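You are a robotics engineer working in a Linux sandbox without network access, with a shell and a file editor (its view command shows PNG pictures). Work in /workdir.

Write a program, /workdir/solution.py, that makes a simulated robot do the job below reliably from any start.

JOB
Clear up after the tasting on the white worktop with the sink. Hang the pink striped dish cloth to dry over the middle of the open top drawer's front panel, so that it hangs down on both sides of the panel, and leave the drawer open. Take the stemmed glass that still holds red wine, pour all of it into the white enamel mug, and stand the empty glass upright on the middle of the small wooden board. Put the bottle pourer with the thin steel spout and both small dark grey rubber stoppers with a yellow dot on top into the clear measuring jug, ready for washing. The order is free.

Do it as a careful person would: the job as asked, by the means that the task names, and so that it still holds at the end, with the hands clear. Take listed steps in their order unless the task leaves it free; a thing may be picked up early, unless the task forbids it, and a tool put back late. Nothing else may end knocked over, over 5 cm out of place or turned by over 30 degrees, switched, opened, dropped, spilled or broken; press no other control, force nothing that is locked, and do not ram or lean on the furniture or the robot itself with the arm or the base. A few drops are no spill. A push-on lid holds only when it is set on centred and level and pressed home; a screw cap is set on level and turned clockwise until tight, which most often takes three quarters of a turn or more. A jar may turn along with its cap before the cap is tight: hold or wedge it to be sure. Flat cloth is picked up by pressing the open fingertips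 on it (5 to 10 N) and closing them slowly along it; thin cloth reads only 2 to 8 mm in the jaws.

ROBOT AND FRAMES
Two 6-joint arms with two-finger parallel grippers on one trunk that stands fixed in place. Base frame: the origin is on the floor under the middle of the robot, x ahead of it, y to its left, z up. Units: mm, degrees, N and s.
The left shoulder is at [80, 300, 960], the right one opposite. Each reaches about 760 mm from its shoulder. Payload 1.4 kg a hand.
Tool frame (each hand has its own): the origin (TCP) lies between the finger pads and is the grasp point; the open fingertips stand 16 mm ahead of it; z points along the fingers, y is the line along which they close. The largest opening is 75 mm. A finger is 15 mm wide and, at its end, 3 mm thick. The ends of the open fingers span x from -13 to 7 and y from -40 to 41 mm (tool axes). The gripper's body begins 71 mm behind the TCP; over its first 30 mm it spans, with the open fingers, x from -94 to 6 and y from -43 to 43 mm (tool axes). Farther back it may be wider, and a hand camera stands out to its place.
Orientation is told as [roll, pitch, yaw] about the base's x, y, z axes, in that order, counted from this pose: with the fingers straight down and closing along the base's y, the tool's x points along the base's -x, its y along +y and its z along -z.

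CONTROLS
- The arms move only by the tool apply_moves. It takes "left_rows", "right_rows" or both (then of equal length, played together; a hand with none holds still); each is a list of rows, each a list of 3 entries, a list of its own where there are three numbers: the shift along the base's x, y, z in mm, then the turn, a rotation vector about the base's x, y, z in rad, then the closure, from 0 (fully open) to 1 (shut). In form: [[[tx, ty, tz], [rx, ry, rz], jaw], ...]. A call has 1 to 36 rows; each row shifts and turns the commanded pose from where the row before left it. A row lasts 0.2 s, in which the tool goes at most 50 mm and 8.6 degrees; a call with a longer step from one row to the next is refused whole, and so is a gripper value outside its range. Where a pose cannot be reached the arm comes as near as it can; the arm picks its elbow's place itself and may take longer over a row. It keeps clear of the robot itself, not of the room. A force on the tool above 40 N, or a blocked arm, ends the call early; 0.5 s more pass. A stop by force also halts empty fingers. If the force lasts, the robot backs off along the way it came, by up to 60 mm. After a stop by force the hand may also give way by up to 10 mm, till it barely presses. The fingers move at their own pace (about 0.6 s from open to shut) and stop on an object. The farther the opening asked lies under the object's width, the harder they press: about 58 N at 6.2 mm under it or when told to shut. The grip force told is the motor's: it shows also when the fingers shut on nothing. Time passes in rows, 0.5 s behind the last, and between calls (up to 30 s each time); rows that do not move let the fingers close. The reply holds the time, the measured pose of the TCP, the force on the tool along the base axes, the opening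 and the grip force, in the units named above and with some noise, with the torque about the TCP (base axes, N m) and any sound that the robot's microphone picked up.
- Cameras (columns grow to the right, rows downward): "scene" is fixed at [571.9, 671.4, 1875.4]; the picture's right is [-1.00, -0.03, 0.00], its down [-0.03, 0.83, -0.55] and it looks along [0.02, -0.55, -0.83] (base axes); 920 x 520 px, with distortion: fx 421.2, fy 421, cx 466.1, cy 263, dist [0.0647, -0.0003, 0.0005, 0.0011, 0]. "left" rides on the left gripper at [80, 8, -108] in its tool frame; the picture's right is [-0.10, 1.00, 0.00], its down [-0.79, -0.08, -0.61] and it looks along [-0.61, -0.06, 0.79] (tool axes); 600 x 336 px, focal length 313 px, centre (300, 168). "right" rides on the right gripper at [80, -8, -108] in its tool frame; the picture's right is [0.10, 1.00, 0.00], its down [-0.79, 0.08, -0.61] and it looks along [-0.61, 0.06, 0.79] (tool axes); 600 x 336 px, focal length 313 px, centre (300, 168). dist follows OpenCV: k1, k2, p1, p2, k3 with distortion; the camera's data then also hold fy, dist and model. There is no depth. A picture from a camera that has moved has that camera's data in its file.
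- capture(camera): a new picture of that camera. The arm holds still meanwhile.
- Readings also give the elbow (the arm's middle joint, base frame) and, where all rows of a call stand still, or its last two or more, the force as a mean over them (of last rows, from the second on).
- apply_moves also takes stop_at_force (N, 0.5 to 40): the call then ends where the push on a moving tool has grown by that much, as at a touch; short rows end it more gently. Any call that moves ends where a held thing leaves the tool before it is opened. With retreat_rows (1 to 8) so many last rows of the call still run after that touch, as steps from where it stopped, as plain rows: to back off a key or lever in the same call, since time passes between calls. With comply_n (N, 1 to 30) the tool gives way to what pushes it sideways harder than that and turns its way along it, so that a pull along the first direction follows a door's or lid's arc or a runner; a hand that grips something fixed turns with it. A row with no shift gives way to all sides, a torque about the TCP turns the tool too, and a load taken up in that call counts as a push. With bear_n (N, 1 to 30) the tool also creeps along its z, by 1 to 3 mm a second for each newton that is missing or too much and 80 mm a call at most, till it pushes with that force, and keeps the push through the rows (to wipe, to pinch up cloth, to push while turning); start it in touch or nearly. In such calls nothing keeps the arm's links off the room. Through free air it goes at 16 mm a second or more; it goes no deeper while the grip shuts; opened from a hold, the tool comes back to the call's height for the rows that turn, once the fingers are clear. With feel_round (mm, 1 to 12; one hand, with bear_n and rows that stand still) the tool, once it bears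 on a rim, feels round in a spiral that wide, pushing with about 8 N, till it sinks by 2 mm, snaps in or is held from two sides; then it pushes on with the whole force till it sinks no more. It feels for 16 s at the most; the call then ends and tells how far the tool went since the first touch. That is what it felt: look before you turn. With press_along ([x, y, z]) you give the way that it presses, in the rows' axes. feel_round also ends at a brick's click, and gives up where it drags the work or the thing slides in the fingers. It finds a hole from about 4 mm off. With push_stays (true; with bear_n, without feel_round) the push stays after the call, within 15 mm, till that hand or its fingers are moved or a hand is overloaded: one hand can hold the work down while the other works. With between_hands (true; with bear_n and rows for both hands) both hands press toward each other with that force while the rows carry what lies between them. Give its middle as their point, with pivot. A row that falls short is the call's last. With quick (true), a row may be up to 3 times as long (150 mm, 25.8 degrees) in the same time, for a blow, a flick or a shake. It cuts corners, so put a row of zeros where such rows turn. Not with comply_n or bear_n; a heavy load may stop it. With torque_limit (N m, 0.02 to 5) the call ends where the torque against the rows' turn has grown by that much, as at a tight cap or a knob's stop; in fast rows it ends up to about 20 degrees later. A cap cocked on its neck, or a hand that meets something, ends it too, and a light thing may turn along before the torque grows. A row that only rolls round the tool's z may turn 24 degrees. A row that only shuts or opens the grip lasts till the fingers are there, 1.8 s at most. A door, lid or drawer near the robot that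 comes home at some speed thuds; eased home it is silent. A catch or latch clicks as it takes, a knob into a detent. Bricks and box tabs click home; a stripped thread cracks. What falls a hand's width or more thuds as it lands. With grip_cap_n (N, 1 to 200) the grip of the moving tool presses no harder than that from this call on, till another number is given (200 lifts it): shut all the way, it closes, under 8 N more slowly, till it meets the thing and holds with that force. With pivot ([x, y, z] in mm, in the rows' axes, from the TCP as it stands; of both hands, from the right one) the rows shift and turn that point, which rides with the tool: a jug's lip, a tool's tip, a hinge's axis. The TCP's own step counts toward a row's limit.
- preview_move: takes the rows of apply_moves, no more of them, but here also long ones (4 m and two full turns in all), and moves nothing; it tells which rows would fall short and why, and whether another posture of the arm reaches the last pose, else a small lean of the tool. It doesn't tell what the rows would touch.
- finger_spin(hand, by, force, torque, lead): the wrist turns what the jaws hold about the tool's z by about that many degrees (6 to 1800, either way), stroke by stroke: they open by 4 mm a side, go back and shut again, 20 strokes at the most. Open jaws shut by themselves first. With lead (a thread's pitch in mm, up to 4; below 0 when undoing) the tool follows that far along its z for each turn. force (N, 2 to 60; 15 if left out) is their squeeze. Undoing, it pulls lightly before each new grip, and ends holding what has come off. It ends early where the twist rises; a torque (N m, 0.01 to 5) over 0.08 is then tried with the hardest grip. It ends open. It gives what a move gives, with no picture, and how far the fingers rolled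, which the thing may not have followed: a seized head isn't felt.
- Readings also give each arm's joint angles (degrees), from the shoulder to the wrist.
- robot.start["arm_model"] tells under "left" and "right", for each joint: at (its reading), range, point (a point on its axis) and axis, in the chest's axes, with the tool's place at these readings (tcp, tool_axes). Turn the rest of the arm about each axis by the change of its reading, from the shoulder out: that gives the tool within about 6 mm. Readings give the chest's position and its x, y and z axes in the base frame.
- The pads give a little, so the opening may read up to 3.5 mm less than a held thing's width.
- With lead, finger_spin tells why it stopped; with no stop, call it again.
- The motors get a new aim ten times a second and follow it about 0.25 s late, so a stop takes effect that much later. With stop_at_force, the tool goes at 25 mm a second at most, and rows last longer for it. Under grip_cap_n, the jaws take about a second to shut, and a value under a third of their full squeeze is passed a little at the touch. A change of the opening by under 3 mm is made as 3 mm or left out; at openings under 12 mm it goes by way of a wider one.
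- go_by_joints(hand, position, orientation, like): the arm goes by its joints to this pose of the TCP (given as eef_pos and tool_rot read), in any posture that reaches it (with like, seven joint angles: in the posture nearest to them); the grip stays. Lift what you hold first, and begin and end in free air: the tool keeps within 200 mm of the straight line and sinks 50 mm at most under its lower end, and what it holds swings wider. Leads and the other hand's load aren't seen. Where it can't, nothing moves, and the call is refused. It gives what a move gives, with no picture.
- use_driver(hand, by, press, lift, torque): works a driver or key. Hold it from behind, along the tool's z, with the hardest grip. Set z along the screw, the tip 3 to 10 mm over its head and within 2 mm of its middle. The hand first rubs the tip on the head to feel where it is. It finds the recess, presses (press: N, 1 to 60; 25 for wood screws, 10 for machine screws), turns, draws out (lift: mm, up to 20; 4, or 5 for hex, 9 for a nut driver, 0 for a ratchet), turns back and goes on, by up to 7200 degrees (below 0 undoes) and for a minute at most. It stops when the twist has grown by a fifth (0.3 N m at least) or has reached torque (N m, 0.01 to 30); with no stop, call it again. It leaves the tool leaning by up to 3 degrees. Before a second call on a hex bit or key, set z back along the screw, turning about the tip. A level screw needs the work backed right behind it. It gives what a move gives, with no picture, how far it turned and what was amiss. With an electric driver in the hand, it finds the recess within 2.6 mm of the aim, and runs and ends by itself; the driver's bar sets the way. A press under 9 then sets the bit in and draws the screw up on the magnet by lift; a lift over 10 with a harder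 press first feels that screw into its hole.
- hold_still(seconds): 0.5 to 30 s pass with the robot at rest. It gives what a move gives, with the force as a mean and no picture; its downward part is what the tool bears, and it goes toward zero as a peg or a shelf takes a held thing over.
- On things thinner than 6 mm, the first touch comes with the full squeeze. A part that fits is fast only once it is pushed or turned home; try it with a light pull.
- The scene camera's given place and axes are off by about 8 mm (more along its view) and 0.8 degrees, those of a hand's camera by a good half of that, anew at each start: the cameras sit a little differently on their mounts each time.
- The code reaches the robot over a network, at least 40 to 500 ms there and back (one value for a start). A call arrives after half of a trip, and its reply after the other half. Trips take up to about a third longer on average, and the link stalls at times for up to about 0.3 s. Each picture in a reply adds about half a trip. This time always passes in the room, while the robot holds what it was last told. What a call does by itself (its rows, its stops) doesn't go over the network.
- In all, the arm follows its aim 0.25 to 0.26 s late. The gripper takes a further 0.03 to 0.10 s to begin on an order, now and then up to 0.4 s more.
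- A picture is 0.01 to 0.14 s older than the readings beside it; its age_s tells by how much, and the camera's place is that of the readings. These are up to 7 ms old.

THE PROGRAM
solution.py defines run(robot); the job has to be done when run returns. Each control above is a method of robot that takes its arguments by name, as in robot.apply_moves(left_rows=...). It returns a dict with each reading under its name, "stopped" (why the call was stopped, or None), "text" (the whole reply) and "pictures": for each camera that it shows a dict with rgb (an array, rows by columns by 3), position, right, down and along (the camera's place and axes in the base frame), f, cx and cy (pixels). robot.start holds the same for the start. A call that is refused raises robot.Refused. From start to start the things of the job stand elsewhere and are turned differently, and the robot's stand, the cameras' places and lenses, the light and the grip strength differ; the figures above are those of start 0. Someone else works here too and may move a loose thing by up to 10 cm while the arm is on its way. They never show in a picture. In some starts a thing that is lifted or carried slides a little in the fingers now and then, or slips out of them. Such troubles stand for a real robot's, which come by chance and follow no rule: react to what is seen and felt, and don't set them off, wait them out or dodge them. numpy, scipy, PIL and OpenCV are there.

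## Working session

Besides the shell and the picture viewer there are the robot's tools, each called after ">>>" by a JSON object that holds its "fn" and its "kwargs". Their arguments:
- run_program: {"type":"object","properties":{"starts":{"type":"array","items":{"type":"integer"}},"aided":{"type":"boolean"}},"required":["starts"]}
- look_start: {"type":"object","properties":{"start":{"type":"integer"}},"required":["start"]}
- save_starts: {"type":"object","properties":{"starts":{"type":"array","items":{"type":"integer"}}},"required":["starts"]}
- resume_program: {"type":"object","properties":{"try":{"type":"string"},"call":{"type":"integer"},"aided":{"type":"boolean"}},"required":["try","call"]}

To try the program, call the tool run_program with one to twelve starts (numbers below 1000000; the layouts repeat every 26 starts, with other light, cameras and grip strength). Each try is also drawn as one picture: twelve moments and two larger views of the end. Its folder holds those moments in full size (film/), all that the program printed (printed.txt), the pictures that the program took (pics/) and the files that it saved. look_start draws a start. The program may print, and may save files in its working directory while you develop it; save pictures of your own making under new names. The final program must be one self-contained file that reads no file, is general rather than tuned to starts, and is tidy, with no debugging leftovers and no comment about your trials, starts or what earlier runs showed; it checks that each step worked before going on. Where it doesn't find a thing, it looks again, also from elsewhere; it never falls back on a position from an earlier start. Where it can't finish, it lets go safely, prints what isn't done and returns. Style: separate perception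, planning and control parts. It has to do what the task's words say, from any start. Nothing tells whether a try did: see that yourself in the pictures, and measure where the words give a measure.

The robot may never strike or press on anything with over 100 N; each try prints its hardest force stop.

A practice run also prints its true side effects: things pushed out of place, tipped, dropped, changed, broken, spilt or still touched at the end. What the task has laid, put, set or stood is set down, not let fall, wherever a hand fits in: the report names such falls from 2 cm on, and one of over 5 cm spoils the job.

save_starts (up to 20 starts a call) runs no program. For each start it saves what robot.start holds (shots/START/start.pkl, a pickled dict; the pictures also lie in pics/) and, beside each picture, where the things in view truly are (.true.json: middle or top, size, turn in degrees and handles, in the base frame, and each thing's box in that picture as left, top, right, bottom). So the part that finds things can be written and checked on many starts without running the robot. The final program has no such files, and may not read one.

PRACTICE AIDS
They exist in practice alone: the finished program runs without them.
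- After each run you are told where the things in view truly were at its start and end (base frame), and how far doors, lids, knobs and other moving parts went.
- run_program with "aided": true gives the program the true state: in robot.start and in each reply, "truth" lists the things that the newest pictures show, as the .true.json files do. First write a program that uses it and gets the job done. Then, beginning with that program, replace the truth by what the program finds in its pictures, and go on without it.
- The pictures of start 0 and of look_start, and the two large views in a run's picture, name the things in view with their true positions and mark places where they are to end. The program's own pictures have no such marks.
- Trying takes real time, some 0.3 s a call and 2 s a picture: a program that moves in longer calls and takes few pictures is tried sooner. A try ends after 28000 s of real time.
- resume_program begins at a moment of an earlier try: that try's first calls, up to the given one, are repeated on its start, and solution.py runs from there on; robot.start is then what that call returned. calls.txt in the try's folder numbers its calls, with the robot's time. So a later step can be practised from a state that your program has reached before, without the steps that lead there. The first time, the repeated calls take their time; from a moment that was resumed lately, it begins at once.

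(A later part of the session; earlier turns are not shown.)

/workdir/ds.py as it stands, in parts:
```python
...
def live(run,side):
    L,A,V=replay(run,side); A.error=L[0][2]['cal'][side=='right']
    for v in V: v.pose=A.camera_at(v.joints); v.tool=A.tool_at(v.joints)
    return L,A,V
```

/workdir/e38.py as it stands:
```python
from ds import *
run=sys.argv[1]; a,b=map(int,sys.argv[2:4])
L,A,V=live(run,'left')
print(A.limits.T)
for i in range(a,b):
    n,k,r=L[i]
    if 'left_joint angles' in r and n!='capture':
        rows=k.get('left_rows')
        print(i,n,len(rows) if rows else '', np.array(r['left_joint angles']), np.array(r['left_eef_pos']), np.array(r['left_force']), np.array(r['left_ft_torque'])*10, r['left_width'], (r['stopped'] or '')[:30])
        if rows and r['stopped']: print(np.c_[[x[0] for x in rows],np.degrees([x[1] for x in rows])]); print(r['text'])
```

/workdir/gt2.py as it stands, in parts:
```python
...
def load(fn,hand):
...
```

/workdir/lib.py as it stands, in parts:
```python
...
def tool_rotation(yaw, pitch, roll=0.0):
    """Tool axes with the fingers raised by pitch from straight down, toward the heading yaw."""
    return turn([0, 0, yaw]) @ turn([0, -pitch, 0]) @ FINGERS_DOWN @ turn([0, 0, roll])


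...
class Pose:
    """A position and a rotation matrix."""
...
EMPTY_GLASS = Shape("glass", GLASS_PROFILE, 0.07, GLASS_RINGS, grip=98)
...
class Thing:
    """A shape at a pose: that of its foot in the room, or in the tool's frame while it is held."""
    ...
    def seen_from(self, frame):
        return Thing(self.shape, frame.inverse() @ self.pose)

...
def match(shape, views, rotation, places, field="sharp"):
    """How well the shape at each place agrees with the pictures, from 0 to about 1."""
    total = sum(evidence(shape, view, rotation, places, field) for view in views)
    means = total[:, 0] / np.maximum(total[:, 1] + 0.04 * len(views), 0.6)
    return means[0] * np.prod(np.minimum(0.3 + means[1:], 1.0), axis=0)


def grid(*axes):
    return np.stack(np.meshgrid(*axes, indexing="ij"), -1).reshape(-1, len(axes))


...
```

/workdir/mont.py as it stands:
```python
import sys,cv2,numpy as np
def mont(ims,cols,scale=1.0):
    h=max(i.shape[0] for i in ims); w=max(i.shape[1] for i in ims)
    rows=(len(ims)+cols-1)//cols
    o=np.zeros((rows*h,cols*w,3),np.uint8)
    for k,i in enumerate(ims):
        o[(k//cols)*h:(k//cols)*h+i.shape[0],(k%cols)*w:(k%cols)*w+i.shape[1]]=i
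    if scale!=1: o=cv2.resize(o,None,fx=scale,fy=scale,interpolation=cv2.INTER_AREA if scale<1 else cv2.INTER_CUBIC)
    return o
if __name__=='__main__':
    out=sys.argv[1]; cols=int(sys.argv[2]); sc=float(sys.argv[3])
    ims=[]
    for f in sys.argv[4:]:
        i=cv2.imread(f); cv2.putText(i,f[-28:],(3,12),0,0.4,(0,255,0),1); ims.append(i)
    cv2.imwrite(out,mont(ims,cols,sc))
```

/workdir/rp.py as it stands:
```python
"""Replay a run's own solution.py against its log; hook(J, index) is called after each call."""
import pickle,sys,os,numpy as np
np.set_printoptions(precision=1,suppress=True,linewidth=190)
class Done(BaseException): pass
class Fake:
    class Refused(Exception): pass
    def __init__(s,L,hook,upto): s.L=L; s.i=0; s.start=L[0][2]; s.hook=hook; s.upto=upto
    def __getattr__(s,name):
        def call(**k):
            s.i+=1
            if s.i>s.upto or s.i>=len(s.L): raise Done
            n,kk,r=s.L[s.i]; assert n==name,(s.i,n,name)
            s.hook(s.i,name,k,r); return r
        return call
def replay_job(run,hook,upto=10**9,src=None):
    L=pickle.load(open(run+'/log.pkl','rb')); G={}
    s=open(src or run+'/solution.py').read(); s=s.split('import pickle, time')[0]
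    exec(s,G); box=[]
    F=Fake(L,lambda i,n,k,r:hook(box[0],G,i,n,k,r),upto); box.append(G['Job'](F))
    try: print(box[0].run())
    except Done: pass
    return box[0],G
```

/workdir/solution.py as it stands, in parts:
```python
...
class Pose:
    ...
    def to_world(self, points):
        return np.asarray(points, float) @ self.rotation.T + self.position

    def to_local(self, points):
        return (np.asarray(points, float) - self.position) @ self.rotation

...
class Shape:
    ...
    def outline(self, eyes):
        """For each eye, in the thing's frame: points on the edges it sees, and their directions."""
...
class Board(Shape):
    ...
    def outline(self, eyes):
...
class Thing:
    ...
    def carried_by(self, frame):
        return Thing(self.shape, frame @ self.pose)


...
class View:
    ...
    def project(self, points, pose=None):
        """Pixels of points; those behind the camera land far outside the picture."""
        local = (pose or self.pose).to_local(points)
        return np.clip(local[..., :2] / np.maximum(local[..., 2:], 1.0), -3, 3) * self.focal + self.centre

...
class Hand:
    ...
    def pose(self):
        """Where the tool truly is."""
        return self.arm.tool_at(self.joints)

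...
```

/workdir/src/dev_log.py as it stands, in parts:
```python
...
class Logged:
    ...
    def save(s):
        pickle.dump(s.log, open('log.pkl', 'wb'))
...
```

```bash
cd /workdir && head -c 1800 runs/025_start310/detail.txt; echo; python3 e39.py runs/025_start315 55 112; python3 e39.py runs/025_start335 55 95
```

```text
 #29 get_bearings 575.0 [ 470.3 -206.7  878. ] glass[645. 202. 910.]0.15 mug[763. 193. 910.]0.19 board[686.  28. 910.]0.37 stopper[606. 340. 910.]0.38 stopper[606. 281. 910.]0.35 pourer[681. 311. 910.]0.27 jug[625. 460. 910.]0.22
 #41 set_opening 2.1 err [ 2.6 -1.1  1.6]
 #46 set_opening 60.1 err [ 1.1 -0.9 -0.7]
 #49 hanging_cloth (158.0, -2.7600000000002183)
 #52 sight glass [0.4 2.5 0.2] 0.11
 #54 sight glass [0.1 1.6 1. ] 0.09
 #56 set_opening 62.5 err [0.2 0.3 1.5]
 #58 sight_in_hand 1.00 [ 3.9  0.  -2.5] 6
 #61 sight_in_hand 1.00 [0. 0. 0.] 0
 #62 is_in_place mug False
 #90 move err [-0.5  0.3 -7.3] at [ 750.  142. 1070.] e64
 #93 sight_in_hand 1.00 [ 4.3  0.  -4.7] 10
 #94 is_in_place board True
 #97 sight_in_hand 1.00 [0. 0. 0.] 0
 #98 is_in_place board True
 #101 set_opening 74.8 err [-1.5  0.3  4.1]
 #112 survey glass[707.  22. 920.]0.14 jug[624. 460. 910.]0.22 mug[762. 193. 910.]0.30 board[687.  27. 910.]0.36 stopper[606. 281. 910.]0.39 stopper[606. 341. 910.]0.37 pourer[682. 311. 910.]0.29
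 #114 sight stopper [0.  1.7 0.9] 0.32
 #116 set_opening 24.3 err [ 1.9 -0.1  1.6]
 #119 is_in_place jug True
 #124 set_opening 40.9 err [ 0.4 -1.2  0.5]
 #134 survey glass[707.  22. 920.]0.14 jug[624. 460. 910.]0.21 mug[761. 194. 910.]0.32 board[687.  27. 910.]0.37 stopper[606. 341. 910.]0.37 pourer[683. 311. 910.]0.30
 #137 sight pourer [ 0.4 -1.   1.6] 0.24
 #139 set_opening 30.7 err [ 0.3 -0.3  0.8]
 #142 is_in_place jug True
 #147 set_opening 40.7 err [ 0.2 -0.5  0.2]
 #157 survey glass[707.  22. 920.]0.14 jug[624. 459. 910.]0.21 mug[762. 193. 910.]0.31 board[687.  27. 910.]0.37 stopper[607. 341. 910.]0.39
 #159 sight stopper [-0.6  0.7 -0.8] 0.32
 #161 set_opening 23.2 err [1.  1.1 3.3]
 #164 is_in_place jug True
 #169 set_opening 41.1 err [-0.2 -1.3  2.4]
 #179 surv
55 apply 9 lead 4.4 0.5 | from prev reading 43.6 0.4 [ 2.7 -0.7 -3.4] [ 0.   0.8 -0.7  0.4 -0.1 -0.1] 
56 apply 3 lead 4.1 0.5 | from prev reading 4.4 0.5 [ 1.9 -1.1 -3.5] [ 0.1  0.6 -0.5  0.3 -0.1 -0.1] 
57 apply 10 lead 28.8 4.5 | from prev reading 63.3 3.6 [ 1.4  0.4 28.7] [-0.1 -1.1 -0.9 -2.5  0.1  0.3] 
59 apply 23 lead 21.3 3.4 | from prev reading 135.2 32.2 [ 0.4 -2.6 21.1] [ 0.2 -0.1 -1.4 -1.8  0.3  0.6] 
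62 apply 9 lead 18.2 3.7 | from prev reading 6.9 16.5 [ 0.3  0.8 18.2] [-0.1 -0.  -0.6 -3.   0.1  0.9] 
63 apply 9 lead 18.9 3.8 | from prev reading 19.9 16.2 [-0.5  1.2 18.8] [-0.1 -0.  -0.6 -3.1 -0.1  1.2] 
64 apply 9 lead 17.3 3.6 | from prev reading 13.3 11.4 [-1.2  3.1 17. ] [-0.3 -0.1 -0.1 -3.2 -0.2  1. ] 
66 apply 9 lead 21.2 3.9 | from prev reading 26.8 11.2 [-2.7  2.3 20.9] [-0.2 -0.5 -0.2 -3.2 -0.2  0.9] 
68 apply 10 lead 29.2 4.3 | from prev reading 33.5 11.0 [-3.   2.4 28.9] [-0.1 -0.9 -0.9 -2.5  0.1  0.7] 
70 apply 10 lead 43.7 6.8 | from prev reading 40.2 11.0 [-5.6  2.9 43.3] [-0.1 -1.4 -1.  -4.4  0.1  1.2] STOP
71 go_by 0 lead 10.3 1.9 | from prev reading 9.2 1.7 [-0.8  0.7 10.2] [-0.1 -0.1 -0.3 -1.5 -0.1  0.1] 
72 apply 22 lead 30.8 4.0 | from prev reading 38.3 69.2 [-3.2 -0.1 30.6] [ 0.  -1.5 -0.5 -2.1  0.   0.3] 
74 apply 5 lead 28.2 3.9 | from prev reading 30.9 4.0 [-3.4  0.5 28. ] [ 0.  -1.5  0.  -2.4  0.   0.4] 
75 apply 6 lead 32.8 4.4 | from prev reading 33.8 4.4 [-4.   0.2 32.6] [ 0.  -1.7 -0.2 -2.6 -0.   0.3] 
76 apply 6 lead 32.1 4.4 | from prev reading 34.4 4.7 [-2.7  0.1 32. ] [ 0.  -1.3 -0.7 -2.4  0.1  0.3] 
79 apply 9 lead 11.7 2.7 | from prev reading 8.7 16.5 [-1.1  1.  11.6] [-0.1 -0.2  0.3 -2.8 -0.   0.8] 
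80 apply 5 lead 13.5 2.9 | from prev reading 6.3 2.3 [-0.1  1.6 13.4] [-0.2 -0.1 -0.  -2.7  0.1  0.8] 
81 apply 9 lead 13.4 2.8 | from prev reading 15.5 16.1 [-0.1  2.9 13. ] [-0.3 -0.  -0.3 -2.4 -0.2  0.7] 
82 apply 9 lead 12.3 3.0 | from prev reading 8.4 10.8 [-0.1  2.4 12.1] [-0.3  0.2 -0.3 -2.9 -0.3  0.9] 
84 apply 9 lead 16.8 3.0 | from prev reading 21.6 10.9 [-1.4  2.8 16.5] [-0.2 -0.3 -0.3 -2.2 -0.1  0.9] 
86 apply 9 lead 20.1 3.3 | from prev reading 27.7 11.1 [-2.6  2.5 19.8] [-0.2 -0.6 -0.4 -2.2 -0.2  1.2] 
88 apply 10 lead 27.3 3.8 | from prev reading 36.3 11.1 [-4.5  1.4 26.9] [-0.1 -1.2 -0.6 -2.1 -0.   0.7] 
89 apply 6 lead 25.6 3.6 | from prev reading 30.2 4.1 [-3.7  3.  25.2] [-0.2 -1.  -0.6 -2.  -0.1  0.7] 
91 apply 8 lead 27.9 4.1 | from prev reading 33.3 7.3 [-4.3  1.7 27.5] [-0.  -1.  -0.8 -2.3  0.3  0.7] 
93 apply 7 lead 30.3 3.9 | from prev reading 36.3 6.6 [-4.8  1.8 29.9] [-0.1 -1.2 -1.  -1.7  0.1  0.8] 
94 apply 6 lead 29.8 4.2 | from prev reading 30.3 3.9 [-4.9  1.2 29.4] [-0.  -1.1 -1.  -2.2  0.1  0.6] 
95 apply 6 lead 28.7 3.9 | from prev reading 31.1 4.3 [-4.8  2.3 28.2] [-0.1 -1.1 -0.8 -1.9 -0.   0.6] 
97 apply 7 lead 28.6 3.9 | from prev reading 35.7 5.7 [-5.1  2.6 28. ] [-0.1 -1.1 -0.8 -2.  -0.1  1.1] 
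100 apply 26 lead 30.9 4.2 | from prev reading 15.1 83.9 [-2.2 -1.8 30.8] [ 0.2 -1.1 -1.  -2.1  0.1  0.4] 
101 apply 12 lead 31.0 4.0 | from prev reading 110.6 30.9 [-2.8 -0.2 30.9] [ 0.1 -1.9 -0.1 -2.  -0.1 -0.1] 
102 apply 6 lead 27.2 3.8 | from prev reading 30.9 4.4 [-0.3 -0.4 27.2] [ 0.  -1.1 -0.8 -2.  -0.   0.1] 
105 apply 10 lead 10.9 2.6 | from prev reading 11.2 3.0 [ 2.8 -0.7 10.5] [-0.   0.3 -0.4 -2.4 -0.  -0.1] 
106 apply 5 lead 9.2 0.6 | from prev reading 12.9 0.8 [ 1.1 -0.3 -9.1] [-0.   0.8  0.2 -0.3 -0.  -0.1] 
107 apply 6 lead 9.1 0.7 | from prev reading 9.2 0.6 [ 1.  -0.5 -9. ] [ 0.   0.8  0.2 -0.3  0.  -0.1] 
108 apply 11 lead 9.4 1.0 | from prev reading 77.3 1.4 [-1.8  1.8  9.1] [-0.1 -1.   0.3 -0.3 -0.1 -0.2] 
111 apply 18 lead 2.9 0.4 | from prev reading 424.5 57.0 [ 2.   1.2 -1.8] [-0.   0.6 -0.4  0.  -0.1 -0.3] 
55 apply 7 lead 4.1 0.6 | from prev reading 37.1 0.1 [ 1.8 -1.5 -3.4] [ 0.2  0.6 -0.5  0.6  0.2  0. ] 
57 apply 9 lead 4.9 0.6 | from prev reading 42.6 0.5 [ 2.4 -1.  -4.1] [ 0.1  0.7 -0.7  0.5  0.1  0. ] 
58 apply 3 lead 4.7 0.4 | from prev reading 4.9 0.6 [ 2.  -1.2 -4. ] [ 0.1  0.7 -0.5  0.2  0.2 -0. ] 
59 apply 10 lead 28.5 4.3 | from prev reading 62.6 3.6 [ 1.3 -0.7 28.5] [-0.  -1.1 -1.1 -2.  -0.1  0.3] 
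61 apply 32 lead 34.2 4.6 | from prev reading 144.7 31.8 [-3.8 -0.2 34. ] [ 0.1 -1.5 -0.7 -2.4 -0.  -0.2] 
62 apply 6 lead 36.0 4.7 | from prev reading 35.2 4.8 [-3.8  0.8 35.8] [-0.1 -1.6 -0.9 -2.2 -0.2 -0.2] 
63 apply 6 lead 35.8 4.7 | from prev reading 36.7 4.7 [-3.5  0.3 35.7] [-0.  -1.5 -1.1 -2.2 -0.1 -0.2] 
64 apply 6 lead 35.7 4.8 | from prev reading 35.8 4.7 [-3.4  0.2 35.6] [ 0.  -1.4 -1.1 -2.3 -0.  -0.2] 
65 apply 6 lead 36.2 4.8 | from prev reading 35.7 4.8 [-3.4  0.  36.1] [ 0.  -1.4 -1.1 -2.3 -0.  -0.2] 
66 apply 6 lead 36.6 5.0 | from prev reading 36.2 4.8 [-3.6 -0.9 36.4] [ 0.1 -1.5 -1.  -2.5 -0.1 -0.2] 
67 apply 6 lead 35.2 4.8 | from prev reading 36.6 5.0 [-3.4 -0.1 35.1] [ 0.1 -1.4 -1.  -2.5  0.  -0.2] 
70 apply 9 lead 23.2 4.0 | from prev reading 23.2 16.3 [-2.2 -0.2 23.1] [ 0.2 -0.6 -0.3 -3.1  0.3 -0.9] 
71 apply 9 lead 17.8 3.6 | from prev reading 6.0 16.1 [-1.5 -1.2 17.7] [ 0.2 -0.2 -0.2 -3.2  0.1 -1. ] 
72 apply 9 lead 17.7 3.8 | from prev reading 7.3 11.1 [-1.9 -1.7 17.6] [ 0.2 -0.1 -0.1 -3.6  0.1 -1.3] 
74 apply 9 lead 18.4 3.6 | from prev reading 18.2 11.4 [-2.1 -1.4 18.2] [ 0.2 -0.2 -0.3 -3.   0.2 -1.2] 
76 apply 9 lead 18.8 3.6 | from prev reading 23.6 11.2 [-2.7 -1.3 18.6] [ 0.2 -0.3 -0.3 -2.9  0.2 -1.2] 
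78 apply 10 lead 30.8 4.4 | from prev reading 38.7 11.1 [-4.7 -0.5 30.4] [ 0.1 -1.2 -0.7 -2.5 -0.1 -0.6] 
79 apply 6 lead 29.5 4.3 | from prev reading 31.7 4.6 [-4.6 -2.  29.1] [ 0.2 -1.2 -0.7 -2.5 -0.2 -0.5] 
81 apply 8 lead 28.9 4.0 | from prev reading 34.7 7.2 [-5.  -1.2 28.5] [ 0.2 -1.3 -0.6 -2.1 -0.1 -0.8] 
83 apply 7 lead 29.1 4.0 | from prev reading 34.9 6.5 [-5.4 -0.8 28.5] [ 0.1 -1.3 -0.5 -2.3 -0.3 -0.6] 
84 apply 6 lead 27.3 3.9 | from prev reading 30.4 4.2 [-5.3 -1.1 26.8] [ 0.1 -1.2 -0.4 -2.3 -0.2 -0.5] 
86 apply 7 lead 27.4 4.0 | from prev reading 34.1 5.6 [-6.2 -0.8 26.7] [ 0.1 -1.3 -0.2 -2.5 -0.  -0.6] 
88 apply 7 lead 25.5 3.9 | from prev reading 29.7 5.6 [-5.7 -0.8 24.8] [ 0.1 -1.1 -0.2 -2.7 -0.3 -0.5] 
91 apply 27 lead 30.4 4.3 | from prev reading 24.9 88.6 [-2.8  0.9 30.3] [-0.  -1.3 -0.6 -2.5  0.1 -0.3] 
92 apply 32 lead 11.6 2.9 | from prev reading 236.7 36.5 [ 0.5 -2.1 11.4] [ 0.2 -0.1  0.2 -3.   0.2  0.1] 
```

```bash
cd /workdir && cat > e48.py <<'EOF'
from rp import *
import cv2
from mont import mont
run=sys.argv[1]; upto=int(sys.argv[2])
L=pickle.load(open(run+'/log.pkl','rb')); G={}
s=open(run+'/solution.py').read().split('import pickle, time')[0]; exec(s,G)
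REC=[]; f=G['sight_in_hand']
def g(view,held,tool):
    r=f(view,held,tool); REC.append((F.i,view,held,tool,r)); return r
G['sight_in_hand']=g
F=Fake(L,lambda *a:None,upto); J=G['Job'](F)
try: J.run()
except Done: pass
out=[]; ims=[]
for i,v,held,tool,r in REC:
    im=cv2.resize(v.rgb[...,::-1],None,fx=2,fy=2,interpolation=cv2.INTER_CUBIC)
    for t,c in ((REC[0][2],(255,0,0)),(r,(0,255,0))):
        t=t.carried_by(tool); P,D=t.shape.outline(t.pose.to_local(v.pose.position)[None])
        for u in v.project(t.pose.to_world(P[0])): cv2.circle(im,tuple(np.round((u+.5)*2-.5).astype(int)),2,c,-1)
    im=np.ascontiguousarray(im[::-1,::-1][:,280:920]); cv2.putText(im,str(i),(3,24),0,0.8,(0,255,0),2); ims.append(im)
    out.append((i,v.rgb,v.pose.position,v.pose.rotation,held.pose.position,held.pose.rotation,tool.position,tool.rotation))
cv2.imwrite('v/a.png',mont(ims[:4],2))
EOF
python3 e48.py runs/025_start310 102
```

```text
(no output)
```

View /workdir/v/a.png

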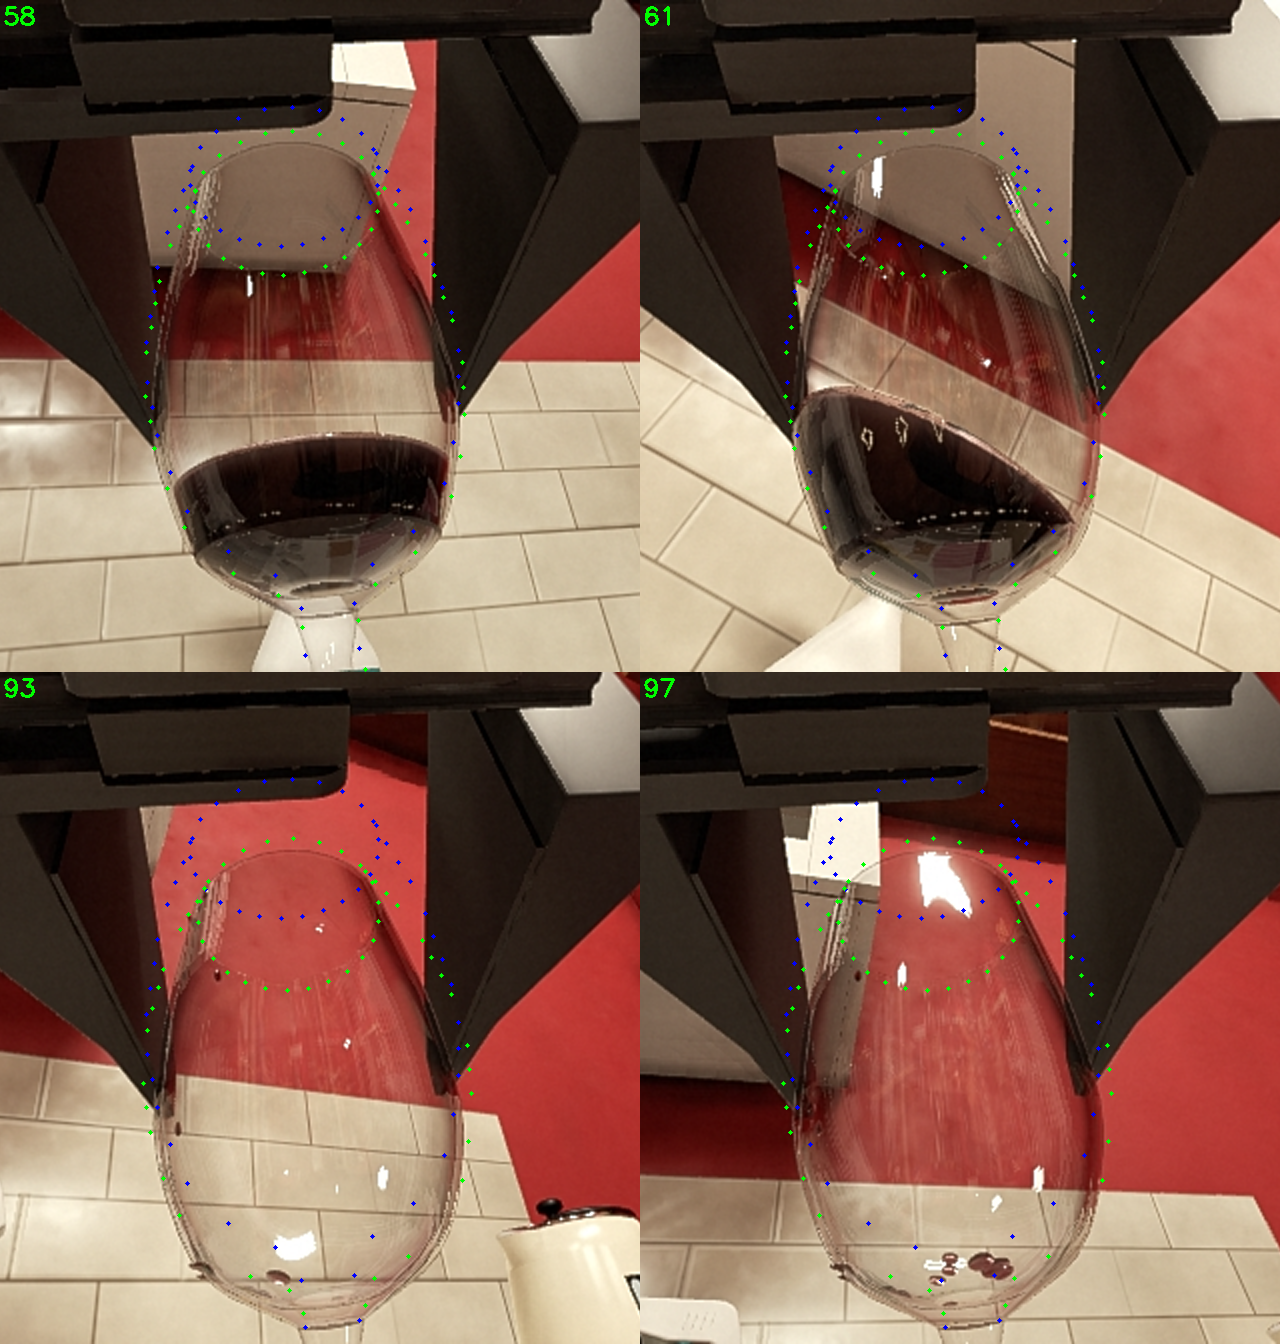

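```bash
cd /workdir && ls runs/025_start310 | head -20; grep -h sight_in_hand runs/02[1345]_*/detail.txt runs/018*/detail.txt runs/014*/detail.txt | awk '{$1="";print}' | sort | uniq -c | sort -rn | head -50; cat slides.py | head -30
```

```text
calls.txt
detail.txt
film
film.png
log.pkl
pics
printed.txt
solution.py
    114  sight_in_hand 1.00 [0. 0. 0.] 0
      3  sight_in_hand 1.00 [ 6. 0. -0.8] 2
      2  sight_in_hand 1.00 [7. 0. 0.] 0
      1  sight_in_hand 1.00 [6.8 0. 1.6] -4
      1  sight_in_hand 1.00 [6. 0. 0.8] -2
      1  sight_in_hand 1.00 [12. 0. 0.] 0
      1  sight_in_hand 1.00 [ 8. 0. -1.7] 4
      1  sight_in_hand 1.00 [ 7. 0. -0.8] 2
      1  sight_in_hand 1.00 [ 5. 0. -0.8] 2
      1  sight_in_hand 1.00 [ 4.3 0. -4.7] 10
      1  sight_in_hand 1.00 [ 3.9 0. -2.5] 6
from ds import *
for run in sys.argv[1:]:
    L,A,V=live(run,'left'); s=run[5:]
    for v in V:
        if 5<v.width<68 and abs(v.width-52)>1:
            c=[(np.linalg.norm(np.array(t['centre'])-v.tool.position),t) for t in v.truth if any(w in t['name'] for w in('glass','stopper','pourer'))]
            if not c: continue
            d,t=min(c,key=lambda x:x[0])
            if d<90: s+=' | %s w%.1f %s t%d'%(t['name'].split()[-1][:2],v.width,v.tool.to_local(t['centre']).round().astype(int),t['tilt'])
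    print(s)
```

```bash
cd /workdir && cat > e49.py <<'EOF'
from ds import *
import os
for run in sys.argv[1:]:
    if not os.path.exists(run+'/log.pkl'): continue
    try: L,A,V=live(run,'left')
    except Exception as e: continue
    s=run[5:]; ref=None
    for v in V:
        if 54<v.width<68 and v.truth:
            c=[t for t in v.truth if 'tasting glass' in t['name']]
            if not c: continue
            t=c[0]
            if np.linalg.norm(np.array(t['centre'])-v.tool.position)>90: continue
            up=-v.tool.rotation[:,0]
            s+=' | #%d w%.1f %s t%d tool%.0f'%(v.call,v.width,v.tool.to_local(t['centre']).round().astype(int),t['tilt'],np.degrees(np.arccos(up[2])))
    print(s)
EOF
python3 e49.py runs/01[1-48]_* runs/023_* 2>&1 | cut -c1-260
```

```text
011_start200
011_start201
012_start202 | #55 w61.8 [26  0  0] t0 tool7 | #59 w61.8 [27 -1  1] t1 tool7 | #99 w61.8 [27  0 -3] t0 tool7
012_start203 | #55 w62.1 [28 -1  2] t0 tool7 | #59 w62.1 [31 -1  2] t0 tool7 | #89 w62.0 [31 -3  3] t1 tool7
012_start204 | #55 w61.9 [27 -1  2] t0 tool7 | #59 w61.9 [30 -4  2] t0 tool7 | #91 w61.6 [30 -2  3] t1 tool7
012_start205 | #55 w61.8 [27  1  2] t0 tool7 | #59 w61.8 [30  1  2] t1 tool8 | #86 w58.4 [35 -1  1] t2 tool7
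012_start214 | #59 w62.4 [27 -2  2] t0 tool7 | #63 w62.4 [29 -4  2] t0 tool7 | #96 w62.4 [29 -3  2] t0 tool7
012_start219 | #58 w62.4 [27 -2  2] t0 tool7 | #62 w62.4 [30 -2  2] t1 tool7 | #99 w60.6 [33 -2  0] t2 tool7
013_start202 | #57 w63.0 [21  0  0] t1 tool7 | #60 w63.0 [21  0 -3] t30 tool30 | #83 w63.0 [21  0 -3] t1 tool5 | #86 w63.0 [22 -1 -4] t2 tool9
013_start205 | #56 w62.9 [24  0  2] t1 tool7 | #59 w62.9 [23  0  1] t30 tool30 | #85 w62.2 [23 -3  1] t1 tool7 | #88 w62.2 [25 -2  1] t6 tool13
013_start206 | #56 w63.2 [23 -4  2] t1 tool8 | #58 w63.2 [23 -3  2] t30 tool30 | #81 w62.9 [24 -4  3] t1 tool7
013_start207 | #57 w62.1 [27 -1  0] t1 tool7 | #59 w62.1 [27  1  0] t30 tool30 | #81 w62.1 [27 -4  1] t3 tool9
014_start208
014_start209 | #56 w62.7 [23 -1  0] t1 tool7 | #59 w62.9 [22  0  0] t30 tool30 | #81 w62.7 [24  0  0] t0 tool7
014_start210 | #57 w62.4 [25 -3  0] t1 tool8 | #65 w62.4 [22 -5 -1] t30 tool30 | #91 w62.2 [26 -4  0] t0 tool7
014_start211 | #57 w62.4 [26 -2 -2] t1 tool7 | #60 w62.4 [22 -5 -3] t30 tool30 | #85 w62.3 [25 -4 -3] t0 tool6
014_start212 | #56 w61.8 [28  1 -1] t1 tool7 | #59 w61.8 [27  2 -2] t31 tool30 | #83 w60.3 [29 -1 -3] t1 tool7 | #87 w60.3 [28 -1 -2] t4 tool11
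014_start213 | #56 w63.2 [21 -2  2] t1 tool8 | #58 w63.2 [20 -2  1] t30 tool30 | #80 w63.2 [21 -4  2] t0 tool7
014_start215 | #56 w63.6 [22 -3  2] t1 tool8 | #58 w63.6 [21 -4  1] t30 tool30 | #82 w62.1 [23 -5 -1] t2 tool7
014_start216 | #73 w63.0 [21 -3  4] t1 tool7 | #77 w63.0 [21 -3  4] t31 tool30 | #100 w62.8 [21 -2  5] t1 tool7
018_start230 | #84 w62.7 [24 -4  0] t1 tool7 | #86 w62.7 [23 -1  0] t30 tool30 | #112 w61.4 [27 -2 -1] t1 tool7
018_start231 | #124 w62.9 [24  1  1] t1 tool8 | #127 w62.9 [24  0  0] t30 tool30 | #155 w62.9 [22  0  0] t1 tool7
018_start232 | #84 w63.3 [20 -3  0] t1 tool7 | #86 w61.6 [20 -4  0] t30 tool30 | #95 w61.6 [22 -7  0] t30 tool30 | #125 w61.6 [22 -4  0] t1 tool7
018_start233 | #129 w62.4 [25 -2 -1] t1 tool7 | #131 w62.4 [23  0 -1] t31 tool30 | #162 w62.4 [26 -1 -1] t1 tool7
023_start230 | #80 w62.7 [24 -5  0] t1 tool7 | #82 w62.7 [23 -2 -1] t30 tool30 | #110 w62.7 [25 -4  0] t1 tool7
023_start231 | #108 w61.9 [28 -1  3] t1 tool8 | #112 w61.9 [27 -1  2] t30 tool30 | #137 w61.9 [27 -3  1] t1 tool5
023_start233 | #101 w61.5 [29 -2  1] t1 tool8 | #105 w61.5 [31 -2  1] t31 tool30 | #128 w61.5 [30 -2  1] t3 tool4
023_start234 | #85 w61.9 [28  0  1] t1 tool8 | #87 w61.9 [26  0  0] t30 tool30 | #120 w61.6 [28 -2  1] t0 tool7 | #127 w61.6 [27 -1  1] t0 tool7
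023_start235 | #104 w62.4 [25 -2 -1] t1 tool8 | #106 w62.4 [24 -1 -1] t30 tool30 | #138 w61.0 [27 -1 -3] t1 tool7
023_start305 | #132 w61.5 [27 -3  2] t1 tool8 | #134 w61.5 [27 -1 -1] t30 tool30 | #165 w60.7 [29 -2  0] t1 tool7
```

```bash
cd /workdir && cat > e50.py <<'EOF'
from ds import *
import os
R=tool_rotation(0,83); nominal=Thing(EMPTY_GLASS,Pose([-2,0,-98.],np.eye(3))).seen_from(Pose(np.zeros(3),R))
print(nominal.middle)
def fit(v,depths,shape=EMPTY_GLASS):
    slides=np.arange(-8.,33.); S=grid(slides,[-1.,0,1],depths); t=nominal.carried_by(v.tool)
    sc=match(shape,[v],t.pose.rotation,t.foot+S@v.tool.rotation.T); k=sc.argmax()
    return S[k],sc[k],sc[np.abs(S[:,0])<=2].max()
D=[]
for run in sys.argv[1:]:
    if not os.path.exists(run+'/log.pkl'): continue
    try: L,A,V=live(run,'left')
    except Exception as e: continue
    s=run[5:]
    for v in V:
        if 54<v.width<68:
            c=[t for t in (v.truth or []) if 'tasting glass' in t['name']]
            tr=v.tool.to_local(c[0]['centre'])-nominal.middle if c else np.full(3,np.nan)
            e,sc,un=fit(v,np.arange(-8.,15,2)); e2,sc2,un2=fit(v,[-2.,0,2])
            s+=f' | w{v.width:.1f} '+(f'T({tr[0]:.0f},{tr[2]:.0f}) ' if c else '')+f'({e[0]:.0f},{e[2]:.0f}) {sc:.2f}/{un:.2f} [{e2[0]:.0f} {sc2:.2f}]'
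            if c: D.append([tr[0],tr[2],e[0],e[2],e2[0],v.width])
    print(s)
D=np.array(D); print(np.median(D[:,2:5]-D[:,[0,1,0]],0),np.std(D[:,2:5]-D[:,[0,1,0]],0)); np.save('v/D.npy',D)
EOF
python3 e50.py runs/01[348]_* runs/023_* runs/025_* runs/024_* 2>&1 | cut -c1-230
```

```text
[22.1  0.   0.7]
013_start202 | w63.0 T(-1,-1) (2,2) 0.19/0.19 [2 0.19] | w63.0 T(-1,-4) (0,4) 0.19/0.19 [2 0.19] | w63.0 T(-1,-4) (3,2) 0.20/0.18 [3 0.20] | w63.0 T(-0,-5) (0,4) 0.20/0.20 [2 0.20]
013_start205 | w62.9 T(2,1) (4,2) 0.19/0.15 [4 0.19] | w62.9 T(1,-0) (1,4) 0.18/0.18 [4 0.16] | w62.2 T(1,0) (5,0) 0.14/0.14 [5 0.14] | w62.2 T(3,1) (4,2) 0.17/0.16 [4 0.17]
013_start206 | w63.2 T(0,2) (-7,6) 0.19/0.15 [3 0.17] | w63.2 T(1,1) (0,4) 0.17/0.17 [2 0.15] | w62.9 T(2,2) (2,2) 0.18/0.18 [2 0.18]
013_start207 | w62.1 T(5,-0) (5,2) 0.21/0.19 [5 0.21] | w62.1 T(4,-0) (6,0) 0.17/0.16 [6 0.17] | w62.1 T(5,1) (6,0) 0.20/0.15 [6 0.20]
014_start208
014_start209 | w62.7 T(1,-1) (-5,8) 0.16/0.16 [3 0.16] | w62.9 T(0,-1) (4,-2) 0.17/0.13 [4 0.17] | w62.7 T(2,-1) (4,-2) 0.15/0.14 [4 0.15]
014_start210 | w62.4 T(3,-1) (6,0) 0.13/0.12 [6 0.13] | w62.4 T(0,-2) (5,2) 0.14/0.13 [5 0.14] | w62.2 T(4,-0) (6,0) 0.15/0.12 [6 0.15]
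014_start211 | w62.4 T(4,-3) (3,0) 0.17/0.16 [3 0.17] | w62.4 T(0,-4) (0,2) 0.16/0.16 [0 0.16] | w62.3 T(3,-4) (6,-2) 0.20/0.14 [6 0.20]
014_start212 | w61.8 T(6,-2) (7,-2) 0.19/0.15 [7 0.19] | w61.8 T(5,-2) (8,-4) 0.15/0.11 [6 0.14] | w60.3 T(7,-4) (9,-4) 0.18/0.12 [8 0.15] | w60.3 T(6,-3) (9,-4) 0.18/0.12 [8 0.17]
014_start213 | w63.2 T(-1,1) (2,2) 0.19/0.19 [2 0.19] | w63.2 T(-2,1) (0,4) 0.19/0.19 [2 0.19] | w63.2 T(-1,1) (2,2) 0.20/0.20 [2 0.20]
014_start215 | w63.6 T(-0,1) (1,2) 0.20/0.20 [1 0.20] | w63.6 T(-1,1) (1,2) 0.19/0.19 [1 0.19] | w62.1 T(1,-1) (3,0) 0.16/0.14 [3 0.16]
014_start216 | w63.0 T(-1,4) (3,4) 0.17/0.17 [4 0.15] | w63.0 T(-1,4) (4,2) 0.20/0.16 [4 0.20] | w62.8 T(-1,5) (1,4) 0.19/0.19 [4 0.18]
018_start230 | w62.7 T(2,-1) (4,0) 0.20/0.17 [4 0.20] | w62.7 T(1,-0) (4,0) 0.18/0.14 [4 0.18] | w61.4 T(5,-1) (6,-2) 0.17/0.14 [6 0.17]
018_start231 | w62.9 T(2,0) (3,0) 0.19/0.16 [3 0.19] | w62.9 T(2,-1) (0,2) 0.17/0.17 [0 0.17] | w62.9 T(0,-1) (3,0) 0.17/0.15 [3 0.17]
018_start232 | w63.3 T(-2,-0) (1,2) 0.20/0.20 [1 0.20] | w61.6 T(-2,-1) (3,0) 0.15/0.14 [3 0.15] | w61.6 T(0,-1) (3,0) 0.18/0.17 [3 0.18] | w61.6 T(-0,-1) (3,0) 0.18/0.14 [3 0.18]
018_start233 | w62.4 T(3,-2) (4,0) 0.19/0.17 [4 0.19] | w62.4 T(1,-2) (5,-2) 0.18/0.14 [5 0.18] | w62.4 T(4,-2) (4,0) 0.20/0.18 [4 0.20]
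023_start230 | w62.7 T(2,-1) (4,0) 0.20/0.17 [4 0.20] | w62.7 T(1,-2) (4,0) 0.19/0.15 [4 0.19] | w62.7 T(3,-0) (4,0) 0.19/0.17 [4 0.19]
023_start231 | w61.9 T(6,2) (8,4) 0.18/0.17 [9 0.17] | w61.9 T(5,2) (8,4) 0.17/0.17 [9 0.17] | w61.9 T(5,1) (9,2) 0.19/0.14 [9 0.19]
023_start233 | w61.5 T(7,0) (7,2) 0.19/0.17 [7 0.19] | w61.5 T(8,1) (7,2) 0.18/0.12 [7 0.18] | w61.5 T(7,0) (9,2) 0.21/0.15 [9 0.21]
023_start234 | w61.9 T(6,1) (6,2) 0.17/0.14 [6 0.17] | w61.9 T(4,-0) (8,0) 0.18/0.11 [8 0.18] | w61.6 T(6,0) (6,2) 0.18/0.14 [6 0.18] | w61.6 T(5,-0) (6,2) 0.18/0.14 [6 0.18]
023_start235 | w62.4 T(3,-1) (4,2) 0.13/0.11 [4 0.13] | w62.4 T(2,-2) (5,-2) 0.13/0.12 [5 0.13] | w61.0 T(5,-3) (7,-4) 0.12/0.12 [6 0.11]
023_start305 | w61.5 T(5,1) (8,0) 0.22/0.16 [8 0.22] | w61.5 T(5,-2) (6,2) 0.16/0.13 [6 0.16] | w60.7 T(6,-1) (9,0) 0.20/0.14 [9 0.20]
025_start310 | w62.5 (5,8) 0.21/0.21 [6 0.11] | w61.8 (7,6) 0.14/0.11 [-7 0.08] | w58.9 (11,12) 0.17/0.04 [10 0.05] | w58.9 (13,12) 0.14/0.04 [5 0.04]
025_start315 | w62.3 (3,2) 0.13/0.13 [3 0.13] | w62.3 (-1,4) 0.18/0.18 [3 0.17] | w62.3 (-6,6) 0.15/0.13 [3 0.15] | w62.3 (7,0) 0.16/0.14 [7 0.16]
025_start319 | w62.0 (7,4) 0.20/0.15 [10 0.14] | w62.0 (7,4) 0.20/0.16 [9 0.10] | w60.4 (9,2) 0.19/0.13 [9 0.19]
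025_start335 | w61.9 (8,4) 0.18/0.15 [10 0.14] | w61.9 (6,4) 0.14/0.13 [11 0.10] | w59.8 (10,2) 0.17/0.10 [10 0.17]
024_start310 | w62.1 (6,6) 0.21/0.19 [10 0.16]
024_start311 | w62.7 (3,0) 0.16/0.15 [3 0.16] | w62.7 (4,0) 0.17/0.15 [4 0.17] | w62.6 (4,0) 0.17/0.14 [4 0.17]
024_start312 | w62.1 (-5,12) 0.14/0.13 [6 0.14] | w62.1 (5,2) 0.14/0.10 [5 0.14] | w62.1 (5,2) 0.18/0.13 [5 0.18]
024_start313 | w61.7 (5,2) 0.15/0.12 [5 0.15] | w61.7 (5,2) 0.17/0.13 [5 0.17] | w61.7 (8,0) 0.16/0.10 [8 0.16] | w61.7 (8,0) 0.16/0.09 [8 0.16]
024_start314 | w61.5 (8,2) 0.18/0.15 [8 0.18] | w61.5 (9,2) 0.15/0.13 [9 0.15] | w61.4 (9,0) 0.18/0.11 [9 0.18] | w61.4 (9,0) 0.18/0.11 [9 0.18]
024_start315 | w62.6 (2,4) 0.14/0.14 [3 0.14] | w62.6 (5,2) 0.19/0.16 [5 0.19] | w62.3 (7,0) 0.16/0.11 [7 0.16] | w62.3 (7,0) 0.15/0.12 [7 0.15] | w62.3 (5,2) 0.15/0.13 [5 0.15]
024_start316 | w61.8 (7,-2) 0.16/0.13 [7 0.16] | w61.8 (7,-2) 0.15/0.11 [7 0.15] | w61.5 (8,-2) 0.16/0.10 [8 0.16]
024_start317 | w62.2 (5,2) 0.17/0.15 [5 0.17] | w62.2 (5,2) 0.16/0.14 [5 0.16] | w60.0 (7,0) 0.12/0.09 [7 0.12] | w60.0 (7,0) 0.13/0.10 [7 0.13]
[1.9 1.1 2. ] [2.1 2.2 1.6]
```

```bash
cd /workdir && cat > e51.py <<'EOF'
import pickle,glob,os,numpy as np
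for run in ['runs/014_start208','runs/021_start305','runs/023_start305','runs/024_start315','runs/025_start315','runs/022_start305']:
    L=pickle.load(open(run+'/log.pkl','rb')); t=0; base=[]
    for i,(n,k,r) in enumerate(L):
        if n=='apply_moves':
            m=len(k.get('left_rows') or k.get('right_rows')); dt=r['time']-t
            if r['stopped']: print(run[5:],i,m,f'dt {dt:.2f} usual extra {np.min(base[-8:]):.2f}',r['stopped'][:60])
            else: base.append(dt-0.2*m)
        t=r.get('time',t)
EOF
python3 e51.py; grep -l blocked runs/*/printed.txt
```

```text
014_start208 55 9 dt 2.70 usual extra 0.80 stopped in row 7 (left hand): the held thing left the tool; 
021_start305 55 9 dt 2.40 usual extra 0.70 stopped in row 7 (left hand): the held thing left the tool; 
023_start305 108 9 dt 2.60 usual extra 0.70 stopped in row 7 (left hand): the held thing left the tool; 
024_start315 71 9 dt 3.00 usual extra 0.60 stopped in row 9 (left hand): the arm was blocked; the comma
024_start315 76 5 dt 2.10 usual extra 0.60 stopped in row 5 (left hand): the arm was blocked; the comma
024_start315 79 5 dt 2.10 usual extra 0.60 stopped in row 5 (left hand): the arm was blocked; the comma
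024_start315 94 5 dt 2.20 usual extra 0.60 stopped in row 5 (left hand): the arm was blocked; the comma
024_start315 112 9 dt 3.00 usual extra 0.60 stopped in row 9 (left hand): the arm was blocked; the comma
024_start315 128 9 dt 2.90 usual extra 0.60 stopped in row 9 (left hand): the arm was blocked; the comma
025_start315 70 10 dt 3.10 usual extra 0.60 stopped in row 10 (left hand): the arm was blocked; the comm
022_start305 26 11 dt 0.90 usual extra 0.60 stopped in row 1 (left hand): the force on the tool changed 
022_start305 33 11 dt 0.80 usual extra 0.60 stopped in row 1 (left hand): the force on the tool changed 
022_start305 40 11 dt 0.90 usual extra 0.60 stopped in row 1 (left hand): the force on the tool changed 
runs/013_start205/printed.txt
runs/024_start315/printed.txt
runs/025_start315/printed.txt
```

```bash
cd /workdir && python3 e38.py runs/025_start315 64 92 | grep -v "^right\|^chest\|^left_\|^time\|^stops\|^left j"; grep -n -B1 -A1 blocked runs/013_start205/printed.txt | cut -c1-200
```

```text
[[-148.  -88.    2.  -88.    2. -118.]
 [ 173.  118.  175.   88.  178.  118.]]
64 apply_moves 9 [  9.8  48.    0.   72.6 -38.2  86.2  72.1] [ 735.3  129.  1082. ] [ 3.4 -1.7 -0.2] [ 0.8  0.3 -0.4] 62.3 
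65 hold_still  [  9.8  48.    0.   72.6 -38.3  86.2  72.1] [ 735.3  129.1 1081.5] [ 0.7 -1.   0.2] [1.  0.1 0.2] 62.3 
66 apply_moves 9 [  9.4  48.1   0.   72.9 -38.4  85.8  82.2] [ 734.5  132.2 1086.6] [ 2.5 -1.   0.3] [0.9 0.7 0. ] 62.3 
67 hold_still  [  9.4  48.1   0.   72.9 -38.4  85.8  82.2] [ 734.4  132.3 1086.6] [ 1.9 -0.5 -0.1] [1.1 0.  0.2] 62.3 
68 apply_moves 10 [  9.   48.1   0.   73.5 -38.8  85.2  92.1] [ 733.   134.5 1090.6] [-6.6  1.3 -2.1] [ 0.6 -0.5 -0.4] 62.3 
69 hold_still  [  9.   48.    0.   73.5 -38.8  85.2  92.1] [ 732.9  135.2 1090.9] [-1.9  0.  -1.5] [0.7 0.4 0.1] 62.3 
70 apply_moves 10 [  8.6  48.1   0.   73.2 -35.9  84.8 101.5] [ 734.9  139.3 1087.1] [-0.4 -0.1 -0.1] [0.  0.  0.1] 62.3 stopped in row 10 (left hand):
[[  0.2   2.   -3.2  -0.7   0.5  -0.2]
 [ -0.4   0.7   3.4  -1.1   0.2  -0.2]
 [ -0.6   1.    5.1  -1.6   0.2  -0.3]
 [ -0.7   1.    5.3  -1.6   0.2  -0.3]
 [ -0.4   0.9   4.2  -1.6   0.2  -0.3]
 [ -0.2   0.9   3.2  -1.6   0.3  -0.3]
 [ -0.1   0.6   2.1  -1.1   0.2  -0.2]
 [ -0.1   0.3   1.   -0.5   0.1  -0.1]
 [  0.    0.    0.    0.    0.    0. ]
 [  1.6  -2.  -10.2   0.3   0.7   0.1]]
stopped in row 10 (left hand): the arm was blocked; the commanded pose is now the measured one
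71 go_by_joints  [  8.6  48.1   0.   73.3 -35.7  84.8 101.5] [ 734.8  138.8 1086. ] [ 1.9 -0.7 -0.3] [ 0.  -0.3  0.3] 62.3 
72 apply_moves 22 [ 10.6  46.5   0.   63.7 -24.1  87.   32.1] [ 744.9  138.7 1093.1] [ 5.7 -0.7 -0.9] [0.3 0.6 0.1] 62.3 
73 apply_moves  [ 10.6  46.5   0.   63.7 -24.1  87.1  32.1] [ 745.   138.6 1093. ] [ 1.9 -0.2 -2.6] [0.1 0.1 0. ] 62.3 
74 apply_moves 5 [ 10.7  46.5   0.   63.2 -23.7  87.1  32.1] [ 745.1  138.1 1095.7] [-1.7  0.3 -2.4] [-0.6 -0.1  0. ] 62.3 
75 apply_moves 6 [ 10.7  46.    0.   63.7 -23.8  87.1  32.1] [ 744.1  138.7 1096.5] [ 6.4 -0.7 -2.1] [ 0.1  0.6 -0.2] 62.3 
76 apply_moves 6 [ 10.7  45.6   0.   64.3 -24.2  87.1  32.1] [ 742.4  138.8 1098.7] [-6.7  1.8 -4.4] [-0.2 -0.5  0.3] 62.3 
79 apply_moves 9 [ 10.6  46.7   0.   69.  -33.6  86.9  47.2] [ 739.8  131.4 1091.7] [0.6 0.  1. ] [0.6 0.7 0. ] 62.3 
80 apply_moves 5 [ 10.5  47.    0.   69.6 -33.8  86.8  47.2] [ 740.   132.3 1084.1] [ 0.7 -0.6  0.3] [0.5 0.  0.3] 62.3 
81 apply_moves 9 [ 10.2  47.3   0.   71.7 -37.1  86.5  62.4] [ 735.9  128.5 1085.9] [ 0.1 -1.2 -0.1] [0.8 0.7 0.3] 62.3 
82 apply_moves 9 [  9.8  47.8   0.   73.2 -38.7  86.2  72.3] [ 733.9  129.6 1081.1] [ 0.8 -0.8  0.9] [0.8 1.1 0.2] 62.3 
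83 hold_still  [  9.9  47.9   0.   73.3 -39.2  86.3  72.2] [ 733.9  129.6 1081.1] [-7.   1.2  0. ] [ 0.3 -0.2  0.3] 62.3 
84 apply_moves 9 [  9.4  48.    0.   73.5 -39.4  85.7  82.2] [ 733.   131.7 1085.5] [ 0.5 -1.4  0. ] [0.7 0.3 0.8] 62.3 
85 hold_still  [  9.4  48.    0.   73.5 -39.4  85.7  82.2] [ 733.1  131.8 1085.4] [ 0.8  0.  -0.3] [1.  0.1 1. ] 62.3 
86 apply_moves 9 [  9.   48.    0.   73.8 -39.7  85.4  92. ] [ 732.3  136.  1092.3] [ 0.   0.4 -1.1] [ 0.7 -0.2  0.2] 62.3 
87 hold_still  [  9.   48.    0.   73.8 -39.7  85.4  92. ] [ 732.3  136.  1092.2] [ 0.  -1.1 -1.6] [ 0.6 -0.2  0.7] 62.3 
88 apply_moves 10 [  8.5  47.9   0.   73.2 -38.5  84.9 102.2] [ 733.2  140.8 1100.9] [ 6.5 -0.6 -1.8] [0.4 1.  0.7] 62.3 
89 apply_moves 6 [  8.7  47.6   0.   73.2 -38.6  85.  102.2] [ 732.2  139.5 1105.5] [ 5.2 -0.4 -4.1] [-0.1 -0.7 -0.5] 62.3 
90 hold_still  [  8.5  47.6   0.   73.2 -38.5  85.  102.3] [ 732.5  140.7 1104.7] [ 1.5 -0.7 -2.8] [ 0.3 -0.4  0.1] 62.3 
91 apply_moves 8 [  8.2  47.4   0.   73.1 -37.9  84.4 108.3] [ 732.4  144.7 1109.7] [-2.5 -0.6 -4.9] [-0.3 -1.3  0.7] 62.3 
1:  [stopped] 58 stopped in row 5 (left hand): the arm was blocked; the commanded pose is now the measured one
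2-  [note] 122 heard: thud
```

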